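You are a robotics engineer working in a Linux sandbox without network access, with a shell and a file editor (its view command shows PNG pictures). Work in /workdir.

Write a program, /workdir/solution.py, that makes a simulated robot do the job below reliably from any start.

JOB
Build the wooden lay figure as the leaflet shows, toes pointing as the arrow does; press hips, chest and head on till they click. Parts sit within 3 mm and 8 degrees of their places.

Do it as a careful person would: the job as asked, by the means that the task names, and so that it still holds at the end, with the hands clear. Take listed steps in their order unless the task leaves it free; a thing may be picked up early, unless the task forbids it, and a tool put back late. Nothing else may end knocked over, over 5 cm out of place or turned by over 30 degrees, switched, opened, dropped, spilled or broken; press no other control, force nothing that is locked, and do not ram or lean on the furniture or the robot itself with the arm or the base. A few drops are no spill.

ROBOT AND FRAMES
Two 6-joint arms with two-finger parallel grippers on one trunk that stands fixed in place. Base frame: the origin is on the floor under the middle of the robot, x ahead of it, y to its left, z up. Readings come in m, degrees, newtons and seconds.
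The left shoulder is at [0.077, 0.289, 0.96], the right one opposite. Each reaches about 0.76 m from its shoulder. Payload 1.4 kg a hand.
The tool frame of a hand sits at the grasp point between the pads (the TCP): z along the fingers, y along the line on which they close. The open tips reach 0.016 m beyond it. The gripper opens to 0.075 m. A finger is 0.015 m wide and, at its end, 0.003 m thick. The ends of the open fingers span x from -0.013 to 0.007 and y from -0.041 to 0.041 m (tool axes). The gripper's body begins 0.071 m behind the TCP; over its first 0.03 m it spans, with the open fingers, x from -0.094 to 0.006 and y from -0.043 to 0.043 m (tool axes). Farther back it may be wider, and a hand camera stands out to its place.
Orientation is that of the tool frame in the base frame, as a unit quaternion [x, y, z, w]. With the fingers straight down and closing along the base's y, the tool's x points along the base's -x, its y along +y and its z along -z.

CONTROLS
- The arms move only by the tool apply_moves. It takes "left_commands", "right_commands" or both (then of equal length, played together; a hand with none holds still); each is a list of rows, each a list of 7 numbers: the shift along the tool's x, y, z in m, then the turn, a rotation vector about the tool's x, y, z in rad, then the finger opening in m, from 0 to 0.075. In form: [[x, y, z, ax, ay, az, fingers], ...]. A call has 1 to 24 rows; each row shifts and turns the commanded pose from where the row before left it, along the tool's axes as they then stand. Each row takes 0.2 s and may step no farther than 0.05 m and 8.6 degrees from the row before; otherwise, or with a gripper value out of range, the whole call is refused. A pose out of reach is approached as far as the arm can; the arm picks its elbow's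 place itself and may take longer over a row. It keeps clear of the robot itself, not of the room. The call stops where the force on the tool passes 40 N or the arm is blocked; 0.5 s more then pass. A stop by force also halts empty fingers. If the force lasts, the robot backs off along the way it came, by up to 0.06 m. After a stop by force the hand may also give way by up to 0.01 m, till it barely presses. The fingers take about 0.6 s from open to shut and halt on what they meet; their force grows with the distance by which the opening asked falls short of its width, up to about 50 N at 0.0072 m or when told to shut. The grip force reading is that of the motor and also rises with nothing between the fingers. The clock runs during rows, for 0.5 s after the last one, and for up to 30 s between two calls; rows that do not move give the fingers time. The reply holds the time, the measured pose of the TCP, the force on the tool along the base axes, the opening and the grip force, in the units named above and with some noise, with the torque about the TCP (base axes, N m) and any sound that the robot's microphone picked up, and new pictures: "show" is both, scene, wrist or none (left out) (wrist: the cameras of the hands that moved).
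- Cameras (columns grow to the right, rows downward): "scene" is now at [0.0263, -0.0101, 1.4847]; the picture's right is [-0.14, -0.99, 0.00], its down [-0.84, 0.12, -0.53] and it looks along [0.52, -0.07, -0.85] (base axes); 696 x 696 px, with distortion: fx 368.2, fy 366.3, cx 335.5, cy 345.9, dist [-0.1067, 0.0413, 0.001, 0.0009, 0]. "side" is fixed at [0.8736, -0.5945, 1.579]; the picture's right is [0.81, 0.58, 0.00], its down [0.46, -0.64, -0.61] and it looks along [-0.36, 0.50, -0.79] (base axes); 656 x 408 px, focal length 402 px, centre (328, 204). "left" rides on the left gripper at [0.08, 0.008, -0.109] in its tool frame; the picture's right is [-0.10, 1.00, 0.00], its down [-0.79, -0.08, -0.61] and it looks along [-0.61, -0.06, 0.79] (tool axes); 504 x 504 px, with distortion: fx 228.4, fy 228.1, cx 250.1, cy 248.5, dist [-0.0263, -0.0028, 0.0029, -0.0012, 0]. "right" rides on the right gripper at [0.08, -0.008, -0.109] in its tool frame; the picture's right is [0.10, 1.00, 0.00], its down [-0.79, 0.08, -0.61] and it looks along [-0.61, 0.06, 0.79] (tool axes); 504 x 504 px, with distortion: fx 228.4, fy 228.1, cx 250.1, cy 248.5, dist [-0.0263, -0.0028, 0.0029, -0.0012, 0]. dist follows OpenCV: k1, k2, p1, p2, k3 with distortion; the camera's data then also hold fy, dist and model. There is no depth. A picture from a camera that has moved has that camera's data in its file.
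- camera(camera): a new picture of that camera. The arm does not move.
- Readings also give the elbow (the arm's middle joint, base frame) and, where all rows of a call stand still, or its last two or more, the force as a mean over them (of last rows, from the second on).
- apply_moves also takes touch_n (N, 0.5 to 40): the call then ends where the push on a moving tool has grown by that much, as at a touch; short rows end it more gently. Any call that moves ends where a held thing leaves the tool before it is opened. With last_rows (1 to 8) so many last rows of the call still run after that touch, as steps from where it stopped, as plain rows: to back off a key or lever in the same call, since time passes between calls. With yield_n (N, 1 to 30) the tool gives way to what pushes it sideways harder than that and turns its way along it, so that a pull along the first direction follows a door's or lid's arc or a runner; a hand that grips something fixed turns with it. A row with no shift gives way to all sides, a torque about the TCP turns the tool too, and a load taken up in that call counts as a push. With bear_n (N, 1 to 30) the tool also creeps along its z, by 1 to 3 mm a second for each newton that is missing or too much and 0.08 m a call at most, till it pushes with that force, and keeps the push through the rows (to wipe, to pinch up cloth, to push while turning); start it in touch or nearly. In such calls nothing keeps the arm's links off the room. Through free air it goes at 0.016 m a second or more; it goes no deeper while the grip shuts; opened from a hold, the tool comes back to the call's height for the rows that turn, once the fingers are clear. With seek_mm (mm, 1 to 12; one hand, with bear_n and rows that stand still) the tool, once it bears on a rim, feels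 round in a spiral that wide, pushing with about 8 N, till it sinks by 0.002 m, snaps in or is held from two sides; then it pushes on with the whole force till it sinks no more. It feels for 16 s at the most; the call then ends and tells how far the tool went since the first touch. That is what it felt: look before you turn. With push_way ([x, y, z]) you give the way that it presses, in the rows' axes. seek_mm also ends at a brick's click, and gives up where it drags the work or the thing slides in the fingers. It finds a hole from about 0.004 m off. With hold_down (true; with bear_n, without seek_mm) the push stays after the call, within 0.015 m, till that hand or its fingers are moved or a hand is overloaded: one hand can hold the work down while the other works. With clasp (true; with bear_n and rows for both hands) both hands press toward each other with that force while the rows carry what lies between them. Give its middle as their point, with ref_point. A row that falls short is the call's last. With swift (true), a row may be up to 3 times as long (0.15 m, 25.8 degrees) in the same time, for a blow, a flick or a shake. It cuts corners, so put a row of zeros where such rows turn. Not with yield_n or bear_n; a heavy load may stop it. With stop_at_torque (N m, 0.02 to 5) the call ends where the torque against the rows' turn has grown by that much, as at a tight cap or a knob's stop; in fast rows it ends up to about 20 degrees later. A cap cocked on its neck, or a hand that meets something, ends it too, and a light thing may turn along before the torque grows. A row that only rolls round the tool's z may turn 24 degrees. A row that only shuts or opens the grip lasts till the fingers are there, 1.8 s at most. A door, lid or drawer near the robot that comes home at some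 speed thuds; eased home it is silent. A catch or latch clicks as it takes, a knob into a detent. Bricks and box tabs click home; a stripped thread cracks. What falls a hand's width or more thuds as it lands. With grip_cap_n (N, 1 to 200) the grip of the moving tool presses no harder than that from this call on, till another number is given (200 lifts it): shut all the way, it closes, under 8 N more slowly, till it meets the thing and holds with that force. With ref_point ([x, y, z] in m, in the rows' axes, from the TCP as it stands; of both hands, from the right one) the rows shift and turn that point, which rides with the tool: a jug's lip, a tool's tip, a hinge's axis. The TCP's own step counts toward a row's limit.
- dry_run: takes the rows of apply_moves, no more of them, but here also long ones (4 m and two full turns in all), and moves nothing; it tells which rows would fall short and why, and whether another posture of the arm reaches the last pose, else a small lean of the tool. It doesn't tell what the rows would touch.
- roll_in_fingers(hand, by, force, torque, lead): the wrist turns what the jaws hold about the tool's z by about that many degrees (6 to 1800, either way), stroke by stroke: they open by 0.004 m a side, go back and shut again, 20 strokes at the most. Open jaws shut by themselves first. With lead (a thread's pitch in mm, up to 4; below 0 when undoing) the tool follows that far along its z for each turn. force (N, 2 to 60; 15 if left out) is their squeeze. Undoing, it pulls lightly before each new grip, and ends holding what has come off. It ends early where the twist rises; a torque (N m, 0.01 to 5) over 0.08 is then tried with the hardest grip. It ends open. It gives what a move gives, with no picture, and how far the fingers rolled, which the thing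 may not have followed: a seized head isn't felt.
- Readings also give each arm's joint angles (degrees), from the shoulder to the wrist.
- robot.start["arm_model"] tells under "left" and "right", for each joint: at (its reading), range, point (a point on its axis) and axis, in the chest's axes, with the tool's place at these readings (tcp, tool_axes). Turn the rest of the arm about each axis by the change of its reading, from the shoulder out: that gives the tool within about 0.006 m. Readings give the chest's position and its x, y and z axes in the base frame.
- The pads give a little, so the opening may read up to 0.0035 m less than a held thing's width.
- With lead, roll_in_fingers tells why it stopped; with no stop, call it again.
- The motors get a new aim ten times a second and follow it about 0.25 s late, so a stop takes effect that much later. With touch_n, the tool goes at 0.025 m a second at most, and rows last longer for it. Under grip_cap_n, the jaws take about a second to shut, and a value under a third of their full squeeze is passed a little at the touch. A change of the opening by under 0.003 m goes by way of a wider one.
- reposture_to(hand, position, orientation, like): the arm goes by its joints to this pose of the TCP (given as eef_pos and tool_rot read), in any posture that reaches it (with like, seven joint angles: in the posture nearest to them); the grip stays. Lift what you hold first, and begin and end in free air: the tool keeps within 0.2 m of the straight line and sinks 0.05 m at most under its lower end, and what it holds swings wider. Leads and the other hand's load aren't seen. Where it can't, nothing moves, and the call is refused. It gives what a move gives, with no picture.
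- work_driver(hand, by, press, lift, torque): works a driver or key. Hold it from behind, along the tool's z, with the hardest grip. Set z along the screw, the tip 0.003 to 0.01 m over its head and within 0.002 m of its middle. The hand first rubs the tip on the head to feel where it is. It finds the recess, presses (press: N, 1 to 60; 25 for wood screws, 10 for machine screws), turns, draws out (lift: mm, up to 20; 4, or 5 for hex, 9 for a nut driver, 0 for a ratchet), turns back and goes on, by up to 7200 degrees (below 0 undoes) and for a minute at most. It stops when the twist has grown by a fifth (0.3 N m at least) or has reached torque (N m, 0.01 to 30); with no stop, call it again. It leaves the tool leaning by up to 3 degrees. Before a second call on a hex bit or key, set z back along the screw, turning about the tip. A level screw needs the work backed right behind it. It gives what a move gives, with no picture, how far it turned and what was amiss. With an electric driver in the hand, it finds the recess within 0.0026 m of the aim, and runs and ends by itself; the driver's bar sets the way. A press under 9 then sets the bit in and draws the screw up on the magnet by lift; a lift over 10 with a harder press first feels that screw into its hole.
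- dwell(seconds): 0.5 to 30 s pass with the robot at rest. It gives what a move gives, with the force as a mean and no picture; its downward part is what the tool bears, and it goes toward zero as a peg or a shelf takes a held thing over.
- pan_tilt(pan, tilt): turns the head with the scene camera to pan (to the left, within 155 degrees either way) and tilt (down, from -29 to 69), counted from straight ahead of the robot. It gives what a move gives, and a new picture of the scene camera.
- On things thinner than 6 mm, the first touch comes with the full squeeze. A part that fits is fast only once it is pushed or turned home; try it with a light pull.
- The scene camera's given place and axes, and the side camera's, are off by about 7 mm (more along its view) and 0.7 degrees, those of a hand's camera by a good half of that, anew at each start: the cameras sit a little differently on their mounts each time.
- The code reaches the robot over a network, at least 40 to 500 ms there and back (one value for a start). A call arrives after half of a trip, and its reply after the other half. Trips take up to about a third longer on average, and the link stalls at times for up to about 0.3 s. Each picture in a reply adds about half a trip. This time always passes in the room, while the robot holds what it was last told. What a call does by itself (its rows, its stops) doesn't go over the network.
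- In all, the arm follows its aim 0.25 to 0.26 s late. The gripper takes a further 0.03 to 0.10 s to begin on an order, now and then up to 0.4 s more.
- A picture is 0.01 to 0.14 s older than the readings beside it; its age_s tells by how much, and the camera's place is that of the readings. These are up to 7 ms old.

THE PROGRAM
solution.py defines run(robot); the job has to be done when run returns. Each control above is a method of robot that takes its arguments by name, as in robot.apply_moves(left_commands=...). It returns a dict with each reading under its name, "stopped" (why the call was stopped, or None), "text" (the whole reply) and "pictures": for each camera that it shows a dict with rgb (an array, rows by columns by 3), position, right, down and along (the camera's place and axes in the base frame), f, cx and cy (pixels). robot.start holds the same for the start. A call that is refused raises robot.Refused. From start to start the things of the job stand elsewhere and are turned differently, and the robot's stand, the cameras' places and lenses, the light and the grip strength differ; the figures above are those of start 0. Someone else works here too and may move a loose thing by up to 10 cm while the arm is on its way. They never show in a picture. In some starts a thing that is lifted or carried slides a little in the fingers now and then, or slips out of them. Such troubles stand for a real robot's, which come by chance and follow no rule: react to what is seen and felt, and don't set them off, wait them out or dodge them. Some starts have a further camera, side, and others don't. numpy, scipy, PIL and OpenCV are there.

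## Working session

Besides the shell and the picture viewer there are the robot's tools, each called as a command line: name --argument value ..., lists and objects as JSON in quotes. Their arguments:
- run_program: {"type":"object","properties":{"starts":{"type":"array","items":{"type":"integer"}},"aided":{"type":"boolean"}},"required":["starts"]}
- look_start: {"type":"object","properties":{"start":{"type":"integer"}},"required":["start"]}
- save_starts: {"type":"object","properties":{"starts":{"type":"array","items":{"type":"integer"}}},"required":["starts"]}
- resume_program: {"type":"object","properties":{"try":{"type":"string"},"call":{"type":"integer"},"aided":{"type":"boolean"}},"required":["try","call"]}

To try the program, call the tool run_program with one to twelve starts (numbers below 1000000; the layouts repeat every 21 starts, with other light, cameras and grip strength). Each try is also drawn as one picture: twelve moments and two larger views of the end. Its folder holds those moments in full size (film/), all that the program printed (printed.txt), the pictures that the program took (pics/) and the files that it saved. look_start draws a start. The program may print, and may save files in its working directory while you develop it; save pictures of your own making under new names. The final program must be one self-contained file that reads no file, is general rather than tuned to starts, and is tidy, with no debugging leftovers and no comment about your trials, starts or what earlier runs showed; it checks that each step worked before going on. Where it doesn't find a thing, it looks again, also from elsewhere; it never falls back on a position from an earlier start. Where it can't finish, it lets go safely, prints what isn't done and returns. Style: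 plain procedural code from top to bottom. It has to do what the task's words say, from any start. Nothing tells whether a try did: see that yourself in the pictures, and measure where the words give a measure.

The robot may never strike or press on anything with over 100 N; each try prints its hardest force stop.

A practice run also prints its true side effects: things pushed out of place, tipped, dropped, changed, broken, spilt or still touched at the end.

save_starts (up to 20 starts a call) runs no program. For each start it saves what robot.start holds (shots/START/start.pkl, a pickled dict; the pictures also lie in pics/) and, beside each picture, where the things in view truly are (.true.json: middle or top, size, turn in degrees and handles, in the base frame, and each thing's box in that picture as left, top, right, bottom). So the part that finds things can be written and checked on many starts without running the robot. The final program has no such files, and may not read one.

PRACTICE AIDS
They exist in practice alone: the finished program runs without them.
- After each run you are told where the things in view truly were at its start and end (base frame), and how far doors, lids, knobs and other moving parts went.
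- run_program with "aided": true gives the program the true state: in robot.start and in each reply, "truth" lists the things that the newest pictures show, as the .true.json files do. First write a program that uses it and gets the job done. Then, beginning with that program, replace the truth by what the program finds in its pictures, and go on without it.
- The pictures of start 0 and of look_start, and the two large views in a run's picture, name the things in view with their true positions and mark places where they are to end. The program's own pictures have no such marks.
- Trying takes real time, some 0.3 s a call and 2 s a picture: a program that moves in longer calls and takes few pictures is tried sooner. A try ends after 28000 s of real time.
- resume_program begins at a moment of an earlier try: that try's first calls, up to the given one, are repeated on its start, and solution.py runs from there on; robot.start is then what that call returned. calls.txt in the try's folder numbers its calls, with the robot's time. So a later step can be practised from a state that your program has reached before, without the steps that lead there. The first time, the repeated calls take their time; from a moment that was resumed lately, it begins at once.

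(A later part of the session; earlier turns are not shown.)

View /workdir/view/a.png

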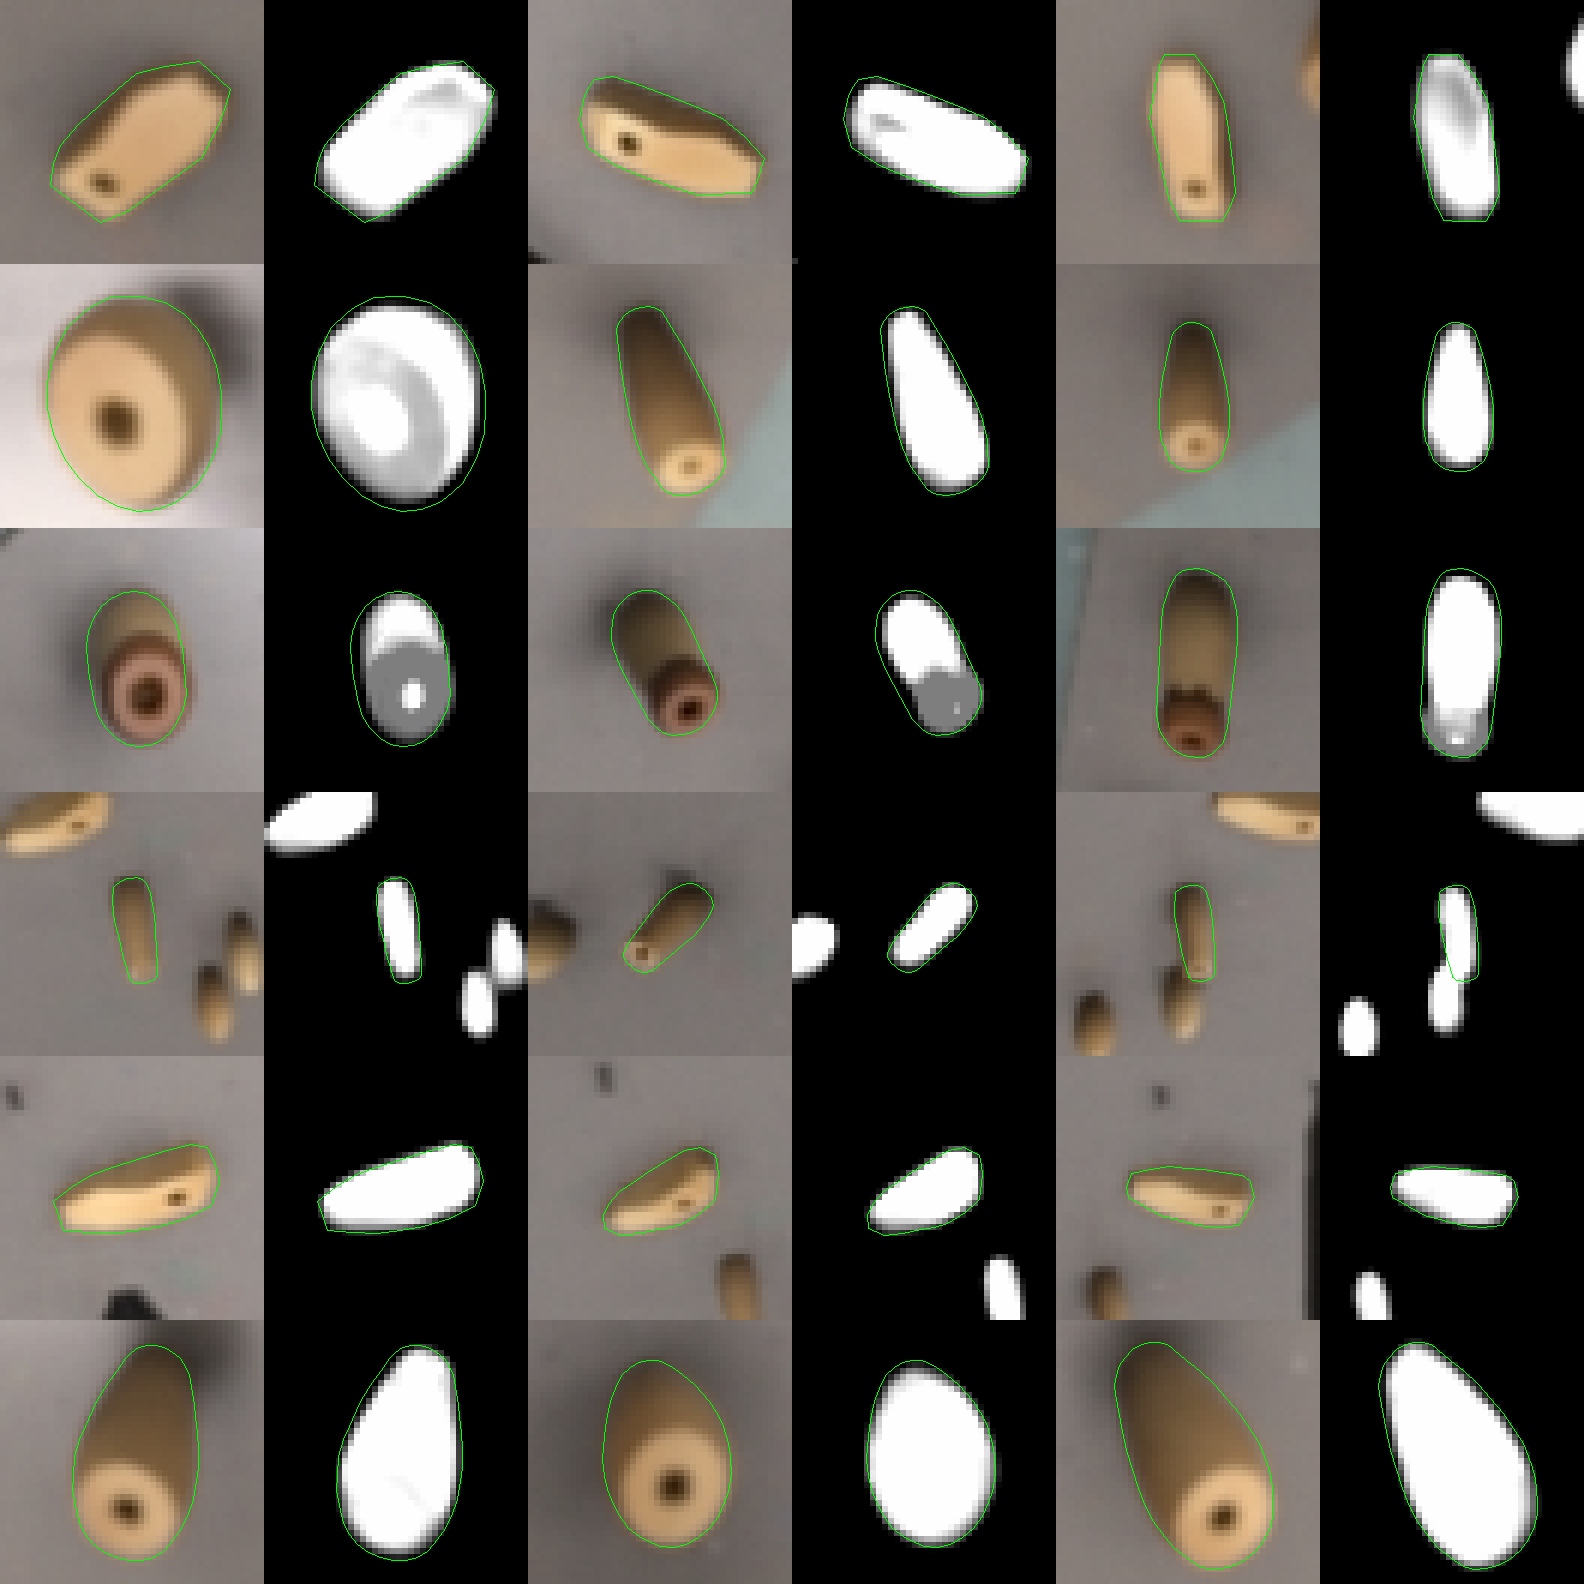

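```bash
cd /workdir && ls -la . src dev tools runs && cat src/10_head.py src/20_parts.py src/30_arm.py
```

```text
.:
total 44
drwxr-xr-x 10 agent agent 4096 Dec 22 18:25 .
drwxr-xr-x 22 root  root  4096 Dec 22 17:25 ..
drwxr-xr-x  3 agent agent 4096 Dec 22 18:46 dev
drwxr-xr-x  2 agent agent 4096 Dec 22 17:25 pics
drwxr-xr-x  9 agent agent 4096 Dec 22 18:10 runs
drwxr-xr-x 22 agent agent 4096 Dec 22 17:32 shots
-rw-r--r--  1 agent agent 3789 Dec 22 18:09 solution.py
drwxr-xr-x  2 agent agent 4096 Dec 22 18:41 src
drwxr-xr-x  3 agent agent 4096 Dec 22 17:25 start0
drwxr-xr-x  2 agent agent 4096 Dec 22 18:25 tools
drwxr-xr-x  2 agent agent 4096 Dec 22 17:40 view

dev:
total 200
drwxr-xr-x  3 agent agent  4096 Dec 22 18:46 .
drwxr-xr-x 10 agent agent  4096 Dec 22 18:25 ..
drwxr-xr-x  2 agent agent  4096 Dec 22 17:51 __pycache__
-rw-r--r--  1 agent agent   539 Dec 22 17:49 cal0.pkl
-rw-r--r--  1 agent agent  6837 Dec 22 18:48 cal0b.pkl
-rw-r--r--  1 agent agent  1155 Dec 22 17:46 cal1.py
-rw-r--r--  1 agent agent  2946 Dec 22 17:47 cal2.py
-rw-r--r--  1 agent agent  2370 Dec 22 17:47 cal3.py
-rw-r--r--  1 agent agent  1759 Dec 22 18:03 col1.py
-rw-r--r--  1 agent agent 42617 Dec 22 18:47 core.py
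-rw-r--r--  1 agent agent 16829 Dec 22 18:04 fit1.pkl
-rw-r--r--  1 agent agent  6832 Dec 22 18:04 fit1.py
-rw-r--r--  1 agent agent  1321 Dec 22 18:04 fit1v.py
-rw-r--r--  1 agent agent  1688 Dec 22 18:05 fit2.py
-rw-r--r--  1 agent agent   969 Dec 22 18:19 fr1.py
-rw-r--r--  1 agent agent   527 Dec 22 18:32 fr2.py
-rw-r--r--  1 agent agent   618 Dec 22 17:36 kin.py
-rw-r--r--  1 agent agent  5809 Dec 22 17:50 lib0.py
-rw-r--r--  1 agent agent  3362 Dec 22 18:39 mats.pkl
-rw-r--r--  1 agent agent  2950 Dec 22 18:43 off.py
-rw-r--r--  1 agent agent  1022 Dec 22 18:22 rect1.py
-rw-r--r--  1 agent agent   721 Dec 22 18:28 t1.py
-rw-r--r--  1 agent agent  1408 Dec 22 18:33 t2.py
-rw-r--r--  1 agent agent  2394 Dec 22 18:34 t3.py
-rw-r--r--  1 agent agent  1009 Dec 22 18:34 t4.py
-rw-r--r--  1 agent agent  1301 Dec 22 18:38 t5.py
-rw-r--r--  1 agent agent   538 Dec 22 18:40 t6.py
-rw-r--r--  1 agent agent  2480 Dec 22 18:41 t7.py
-rw-r--r--  1 agent agent  1572 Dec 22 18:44 t8.py
-rw-r--r--  1 agent agent  3710 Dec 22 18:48 t9.py
-rw-r--r--  1 agent agent  9113 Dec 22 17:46 vis0.py

runs:
total 36
drwxr-xr-x  9 agent agent 4096 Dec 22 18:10 .
drwxr-xr-x 10 agent agent 4096 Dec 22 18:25 ..
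drwxr-xr-x  4 agent agent 4096 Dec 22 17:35 002_start0
drwxr-xr-x  4 agent agent 4096 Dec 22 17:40 003_start0
drwxr-xr-x  4 agent agent 4096 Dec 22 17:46 004_start0
drwxr-xr-x  4 agent agent 4096 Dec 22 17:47 004_start13
drwxr-xr-x  4 agent agent 4096 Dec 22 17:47 004_start4
drwxr-xr-x  4 agent agent 4096 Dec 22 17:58 005_start0
drwxr-xr-x  4 agent agent 4096 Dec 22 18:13 006_start0

src:
total 64
drwxr-xr-x  2 agent agent  4096 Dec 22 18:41 .
drwxr-xr-x 10 agent agent  4096 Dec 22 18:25 ..
-rw-r--r--  1 agent agent  3269 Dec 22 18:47 10_head.py
-rw-r--r--  1 agent agent  5581 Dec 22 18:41 20_parts.py
-rw-r--r--  1 agent agent  4604 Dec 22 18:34 30_arm.py
-rw-r--r--  1 agent agent  5738 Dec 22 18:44 40_filter.py
-rw-r--r--  1 agent agent 14322 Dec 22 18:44 50_measure.py
-rw-r--r--  1 agent agent  1980 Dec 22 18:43 55_mat.py
-rw-r--r--  1 agent agent  7123 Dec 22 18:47 57_recognise.py

tools:
total 16
drwxr-xr-x  2 agent agent 4096 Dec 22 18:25 .
drwxr-xr-x 10 agent agent 4096 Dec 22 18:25 ..
-rw-r--r--  1 agent agent  150 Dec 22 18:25 build.py
-rw-r--r--  1 agent agent  815 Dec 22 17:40 mont.py
"""Builds the wooden lay figure on its stand.

One Kalman filter holds the errors of the arms and cameras and the pose of every part, and is fed with the
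outlines of the parts in the pictures. One hand threads a part while the other hand's camera watches from the side.
Poses are 4x4 matrices in the base frame; lengths are in metres, angles in radians, unless a name says otherwise.
"""
from types import SimpleNamespace as Record

import cv2
import numpy as np
from scipy.ndimage import maximum_filter
from scipy.spatial import ConvexHull
from scipy.spatial.transform import Rotation

MM, DEG = 1e-3, np.pi / 180
X, Y, Z = 0, 1, 2
UP = np.array([0., 0., 1.])
HANDS = ('left', 'right')
OTHER = {'left': 'right', 'right': 'left'}
SIDE = {'left': 1, 'right': -1}
MAT_TOP, TABLE_TOP = .739, .730
MAT_SIZE = np.array([.55, .84])
LIGHT, DARK, BARE, BLACK, GREY = range(5)

world = Record()


class Setback(Exception):
    """A step did not work; the caller looks at the scene again and goes on from what it finds."""


# ---------------------------------------------------------------------------------------------------- geometry

def norm(v):
    return np.sqrt(np.sum(np.square(v), axis=-1))


def unit(v):
    return v / (norm(v)[..., None] + 1e-12)


def grid(*axes):
    return np.stack(np.meshgrid(*axes, indexing='ij'), -1).reshape(-1, len(axes)).astype(float)


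def shift(*v):
    v = np.asarray(v[0] if len(v) == 1 else v, float)
    T = np.tile(np.eye(4), v.shape[:-1] + (1, 1))
    T[..., :3, 3] = v
    return T


def turn(axis, angle):
    i, j = (axis + 1) % 3, (axis + 2) % 3
    T = np.tile(np.eye(4), np.shape(angle) + (1, 1))
    T[..., i, i] = T[..., j, j] = np.cos(angle)
    T[..., j, i] = np.sin(angle)
    T[..., i, j] = -T[..., j, i]
    return T


def nudged(T, step):
    """T shifted by step[:3] and turned about its own origin by the rotation vector step[3:]."""
    out = T.copy()
    out[:3, :3] = cv2.Rodrigues(np.array(step[3:], float))[0] @ T[:3, :3]
    out[:3, 3] += step[:3]
    return out


def difference(A, B):
    """The step that nudges B into A."""
    return np.r_[A[:3, 3] - B[:3, 3], Rotation.from_matrix(A[:3, :3] @ B[:3, :3].T).as_rotvec()]


def inverse(T):
    out = np.zeros_like(T)
    out[..., :3, :3] = np.swapaxes(T[..., :3, :3], -1, -2)
    out[..., :3, 3:] = -out[..., :3, :3] @ T[..., :3, 3:]
    out[..., 3, 3] = 1
    return out


def apply(T, points):
    return points @ np.swapaxes(T[..., :3, :3], -1, -2) + (T[..., None, :3, 3] if np.ndim(points) > 1 else T[..., :3, 3])


def heading(v):
    return np.arctan2(v[..., Y], v[..., X])


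def wrap(angle, period=2 * np.pi):
    return (angle + period / 2) % period - period / 2


def on_plane(x, y, yaw, z=MAT_TOP):
    return shift(np.stack(np.broadcast_arrays(x, y, z), -1)) @ turn(Z, yaw)


def facets(points):
    """Planes (outward normal, offset) of the convex hull, bevelled by its bounding box."""
    box = np.c_[np.r_[np.eye(3), -np.eye(3)], np.r_[-points.max(0), points.min(0)]]
    return np.unique(np.round(np.r_[ConvexHull(points).equations, box], 5), axis=0)


def chain(a, b, radius, gap):
    """Spheres (x, y, z, radius) along a line."""
    n = int(norm(np.subtract(b, a)) / gap) + 2
    return np.c_[np.linspace(a, b, n), np.full(n, radius)]


# ---------------------------------------------------------------------------------------------------- the parts
# Each part's frame has its origin at the mouth of its bore and z along the bore. The figure faces -y.

def lathe(radii, heights, squash=1., sides=24):
    """Vertices of a turned piece. Millimetres in, metres out; a pair of heights is spread evenly."""
    z = np.linspace(*heights, len(radii)) if len(heights) == 2 else heights
    a = np.arange(sides) * 2 * np.pi / sides
    return np.array([(r * np.cos(t), r * np.sin(t) * squash, h) for r, h in zip(radii, z) for t in a]) * MM


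def ball(centre, radius):
    a = np.linspace(.15, np.pi - .15, 11)
    return lathe(radius * np.sin(a), -radius * np.cos(a)) + centre


def spheres_in(points):
    """A few spheres that fill a convex piece to within 2 mm of its surface."""
    planes = facets(points)
    step = max(1.5 * MM, np.ptp(points, axis=0).max() / 30)
    cells = grid(*[(a + b) / 2 + step * np.arange(-n, n + 1) for a, b in zip(points.min(0), points.max(0))
                   for n in [int((b - a) / 2 / step)]])
    depth = -np.max([cells @ p[:3] + p[3] for p in planes], axis=0)
    inner = np.c_[cells, depth][depth > .55 * depth.max()]
    skin = np.r_[cells[(depth > 0) & (depth < step)], points[::3]]
    covers = np.array([norm(skin - s[:3]) < s[3] + 2 * MM for s in inner])
    chosen = []
    while covers.sum(1).max() > len(skin) / 300:
        chosen.append(covers.sum(1).argmax())
        covers = covers[:, ~covers[chosen[-1]]]
    return inner[chosen] + [0, 0, 0, .5 * MM]


def shape(pieces, ways, grips, leans=((X, 90),), rods=(), pins=(), flips=False):
    """ways: how many turns about z look alike (0: any). grips: (point in mm, azimuths in degrees or None, width).
    leans: the ways it can lie other than upright (axis, degrees). flips: whether it is the same upside down."""
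    points = np.vstack([p for _, p in pieces])
    spheres = [spheres_in(p) for m, p in pieces if m != BARE]
    spheres += [chain(a, b, r, 2 * r) for a, b, r in list(rods) + list(pins)]
    return Record(pieces=pieces, ways=ways, grips=grips, leans=leans, rods=rods, flips=flips, points=points,
                  spheres=np.vstack(spheres), height=points[:, Z].max(), middle=(points.min(0) + points.max(0)) / 2)


FOOT_SECTIONS = [(12, 3.5, 3.2, 7), (8, 6.4, 5.4, 12.5), (1, 7.3, 6.5, 13), (-6, 7.8, 6.2, 13), (-12, 8.1, 7, 10.8),
                 (-18, 8.3, 8.1, 7.8), (-24, 6.4, 5.6, 6.6), (-30, 3.6, 3.6, 4.8)]
FOOT = np.array([(s * w, y, z) for y, low, high, top in FOOT_SECTIONS for s in (-1, 1)
                 for w, z in ((low, 0), (low, top / 2), (high, top))]) * MM
ARROW = np.array([(-11.5, -36.5, 20), (11.5, -36.5, 20), (0, -52.5, 20)]) * MM
LEG_RODS = [shift(s * .018, 0, .020) for s in (-1, 1)]
ARM_RODS = [shift(s * .0329, 0, .043) @ turn(Y, s * 28 * DEG) for s in (-1, 1)]
LEG_ROD_LENGTH, ARM_ROD_LENGTH, ROD_RADIUS = .143, .097, .002
CROSSWISE = (0, 90, 180, 270)

SHAPES = {
    'stand': shape([(DARK, lathe([62, 62, 56.5], [0, 14.3, 20.2], sides=72)), (BARE, ARROW)], 1,
                   [((s * 18, 0, 148), None, 4) for s in (-1, 1)], (),
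                   rods=[(T[:3, 3], apply(T, UP * LEG_ROD_LENGTH), ROD_RADIUS) for T in LEG_RODS]),
    'foot': shape([(LIGHT, FOOT)], 1, [((0, -6, 6.5), (90, 270), 16), ((0, -9, 4), (0, 180), 42)],
                  ((Y, 90), (Y, -90), (Y, 180))),
    'shin': shape([(LIGHT, lathe([5.5, 6.1, 6.7, 7.2, 7.6, 8.05, 8.2, 7.8, 6.3], [0, 49.2]))], 0, [((0, 0, 33), None, 17)]),
    'knee': shape([(DARK, lathe([5.2, 6.6, 7.6, 8.1, 8.3, 8.1, 7.6, 6.6, 5.2], [0, 14]))], 0, [((0, 0, 7), None, 17)],
                  flips=True),
    'thigh': shape([(LIGHT, lathe([6.6, 7.6, 8.6, 9.4, 10, 10.5, 10.5, 9.9, 8.3], [0, 54.2]))], 0, [((0, 0, 36), None, 22)]),
    'hips': shape([(LIGHT, lathe([23.7, 26.8, 29.5, 29.8, 29.6, 28, 25, 21.8, 10.5], [0, 30], .55, 40))], 2,
                  [((0, 0, 45), CROSSWISE, 6), ((0, 0, 14), (0, 180), 33)], pins=[(UP * .03, UP * .054, .0035)]),
    'waist': shape([(DARK, lathe([8.7, 10.6, 11.8, 12.5, 12.8, 12.5, 11.8, 10.6, 8.7], [0, 13.7]))], 0,
                   [((0, 0, 7), None, 26)], ((X, 45), (X, 90)), flips=True),
    'chest': shape([(LIGHT, lathe([18.3, 21, 24.5, 27, 28.5, 28.8, 27.3, 14.3], [0, 7.7, 15.4, 23, 30.7, 38.4, 46, 53.3], .6, 40))]
                   + [(DARK, ball(T[:3, 3], 9.4)) for T in ARM_RODS], 2, [((0, 0, 60), None, 5)],
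                   rods=[(apply(T, UP * .009), apply(T, UP * ARM_ROD_LENGTH), ROD_RADIUS) for T in ARM_RODS],
                   pins=[(UP * .053, UP * .062, .0025)]),
    'head': shape([(LIGHT, lathe([6, 8.8, 10.8, 12.6, 13.6, 13.3, 11.3, 8.1, 4.2],
                                 [13, 14.5, 18, 23.3, 29.6, 35.8, 41.1, 44.7, 46])),
                   (DARK, lathe([7.5, 6.4], [0, 14]))], 0, [((0, 0, 31), None, 27)]),
    'upper arm': shape([(LIGHT, lathe([6.2, 7.2, 7.8, 7.85, 7.85, 7.65, 7.3, 6.8, 6.3], [0, 31.3])),
                        (DARK, lathe([4.9, 6.7, 7.1, 6.7, 5.2], [31.3, 42]))], 0,
                       [((0, 0, 18), None, 16), ((0, 0, 36.5), None, 14)]),
    'forearm': shape([(LIGHT, lathe([5.7, 6.6, 6.8, 6.7, 6.4, 6, 5.7, 5.2, 4.7], [0, 35.2]))], 0,
                     [((0, 0, 17), None, 13), ((0, 0, 29), None, 11)]),
    'hand': shape([(LIGHT, lathe([5.4, 6.5, 7.9, 8.5, 8.9, 8.6, 8.05, 6.7, 3.2], [0, 29.2], .75))], 2,
                  [((0, 0, 16), (90, 270), 18), ((0, 0, 16), (0, 180), 13)]),
}
KIT = ['stand', 'hips', 'waist', 'chest', 'head'] + 2 * ['foot', 'shin', 'knee', 'thigh', 'upper arm', 'forearm', 'hand']


# ---------------------------------------------------------------------------------------------------- the arms

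SHOULDER = {h: np.array([.06, .3 * SIDE[h], .96]) for h in HANDS}
LINKS = [shift(0, 0, 0), shift(.02, 0, 0), shift(0, 0, .264), shift(-.06, 0, .2449), shift(0, 0, .074), shift(0, 0, 0)]
AXES = (Z, Y, Y, Y, X, Z)
TOOL = np.array([.0439, 0, .1663])
LOWEST, HIGHEST = np.array([-140, -85, 18, -88, -88, -118]) * DEG, np.array([140, 115, 170, 88, 88, 118]) * DEG
STIFFNESS = np.array([80., 80., 80., 10., 10., 10.])
LENS = {h: np.array([.08, .008 * SIDE[h], -.109]) for h in HANDS}
WIDEST = .075


def frames(hand, q):
    """Poses of the six joints and, last, of the tool."""
    T, out = shift(SHOULDER[hand]), []
    for j in range(6):
        T = T @ LINKS[j] @ turn(AXES[j], q[..., j])
        out.append(T)
    return np.stack(out + [T @ shift(TOOL)], -3)


def joint_twists(F):
    """For each joint, the velocity of the base frame's origin and the spin that it gives the tool."""
    spin = F[range(6), :3, AXES]
    return np.c_[np.cross(F[:6, :3, 3], spin), spin].T


def joints_for(hand, T):
    """Joint angles for tool poses; NaN where the arm is too short."""
    wrist = T[..., :3, 3] - T[..., :3, :3] @ TOOL - SHOULDER[hand]
    swing = heading(wrist)
    M = turn(Z, -swing) @ T
    pitch = wrap(np.arctan2(M[..., 0, 2], M[..., 2, 2]) - np.pi / 2) + np.pi / 2
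    upper, fore, bend = LINKS[2][Z, 3], norm(LINKS[3][:3, 3]), np.arctan2(-LINKS[3][X, 3], LINKS[3][Z, 3])
    r = norm(wrist[..., :2]) - LINKS[1][X, 3] - LINKS[4][Z, 3] * np.sin(pitch)
    z = wrist[..., Z] - LINKS[4][Z, 3] * np.cos(pitch)
    cosine = (r * r + z * z - upper ** 2 - fore ** 2) / (2 * upper * fore)
    elbow = np.arccos(np.where(abs(cosine) <= 1, cosine, np.nan))
    lift = np.arctan2(r, z) - np.arctan2(fore * np.sin(elbow), upper + fore * np.cos(elbow))
    return np.stack([swing, lift, elbow + bend, pitch - lift - elbow - bend, -np.arcsin(np.clip(M[..., 1, 2], -1, 1)),
                     np.arctan2(M[..., 1, 0], M[..., 1, 1])], -1)


def aimed(azimuth, tilt):
    """Tool orientation with the fingers tilted from straight down toward an azimuth, closing horizontally."""
    return turn(Z, azimuth) @ turn(Y, np.pi - tilt)


def slab(*sections):
    """A convex piece from sections (z, x from, x to, y from, y to) in mm; returns its corners and planes."""
    corners = np.array([(x, y, z) for z, x0, x1, y0, y1 in sections for x in (x0, x1) for y in (y0, y1)]) * MM
    return corners, facets(corners)


FINGER = [slab((16, -5.5, 5.5, 0, 3), (2, -17, 6, 0, 5.5)), slab((2, -17, 6, 0, 5.5), (-42, -40, 6, 0, 24)),
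          slab((-42, -40, 6, 0, 24), (-64, -62, 7, 0, 28), (-72, -90, 7, 0, 28))]
HAND_BODY = [slab((-66, -94, 7, -48, 48), (-102, -94, 7, -48, 48)), slab((-100, -76, -12, -32, 32), (-200, -76, -12, -32, 32))]
CAMERA = {h: [slab(*[(z, x0, x1, 8 * SIDE[h] - 14, 8 * SIDE[h] + 14) for z, x0, x1 in
                     ((-100, 84, 88), (-116, 64, 101), (-123, 66, 104), (-139, 80, 84))]),
              slab((-104, 0, 75, -10, 10), (-128, 0, 85, -10, 10))] for h in HANDS}


def hand_pieces(hand, opening, camera=True):
    """The convex pieces (corners, planes) of a gripper in its tool frame."""
    pieces = []
    for s in (-1, 1):
        for corners, planes in FINGER:
            planes = planes * [1, s, 1, 1]
            planes[:, 3] -= planes[:, Y] * s * opening / 2
            pieces.append((corners * [1, s, 1] + [0, s * opening / 2, 0], planes))
    return pieces + HAND_BODY + (CAMERA[hand] if camera else [])


ARM_PIECES = [(1, slab((-40, -42, 42, -50, 50), (300, -42, 42, -50, 50))),
              (2, slab((-40, -60, 40, -42, 42), (30, -100, 40, -42, 42), (280, -95, -25, -42, 42))),
              (3, slab((-35, -40, 50, -45, 45), (112, -40, 50, -45, 45)))]


def arm_spheres(hand, q, opening):
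    """An arm as coarse spheres, for the other arm to keep clear of."""
    F = frames(hand, q)
    side = [[(-.001, s * opening / 2, .008, .01), (-.009, s * (opening / 2 + .006), -.012, .017),
             (-.018, s * (opening / 2 + .01), -.04, .03), (-.016, s * .035, -.078, .035), (-.07, s * .035, -.078, .035)]
            for s in (-1, 1)]
    local = [(1, chain((0, 0, 0), (0, 0, .264), .06, .06)), (2, chain((-.03, 0, .02), (-.06, 0, .245), .055, .05)),
             (3, chain((0, 0, 0), (0, 0, .074), .055, .08)), (6, chain((-.044, 0, -.1), (-.044, 0, -.16), .04, .04)),
             (6, chain(LENS[hand] + [.007, 0, -.01], (0, 0, -.11), .022, .03)), (6, np.vstack(side))]
    return np.vstack([np.c_[apply(F[i], s[:, :3]), s[:, 3]] for i, s in local])
```

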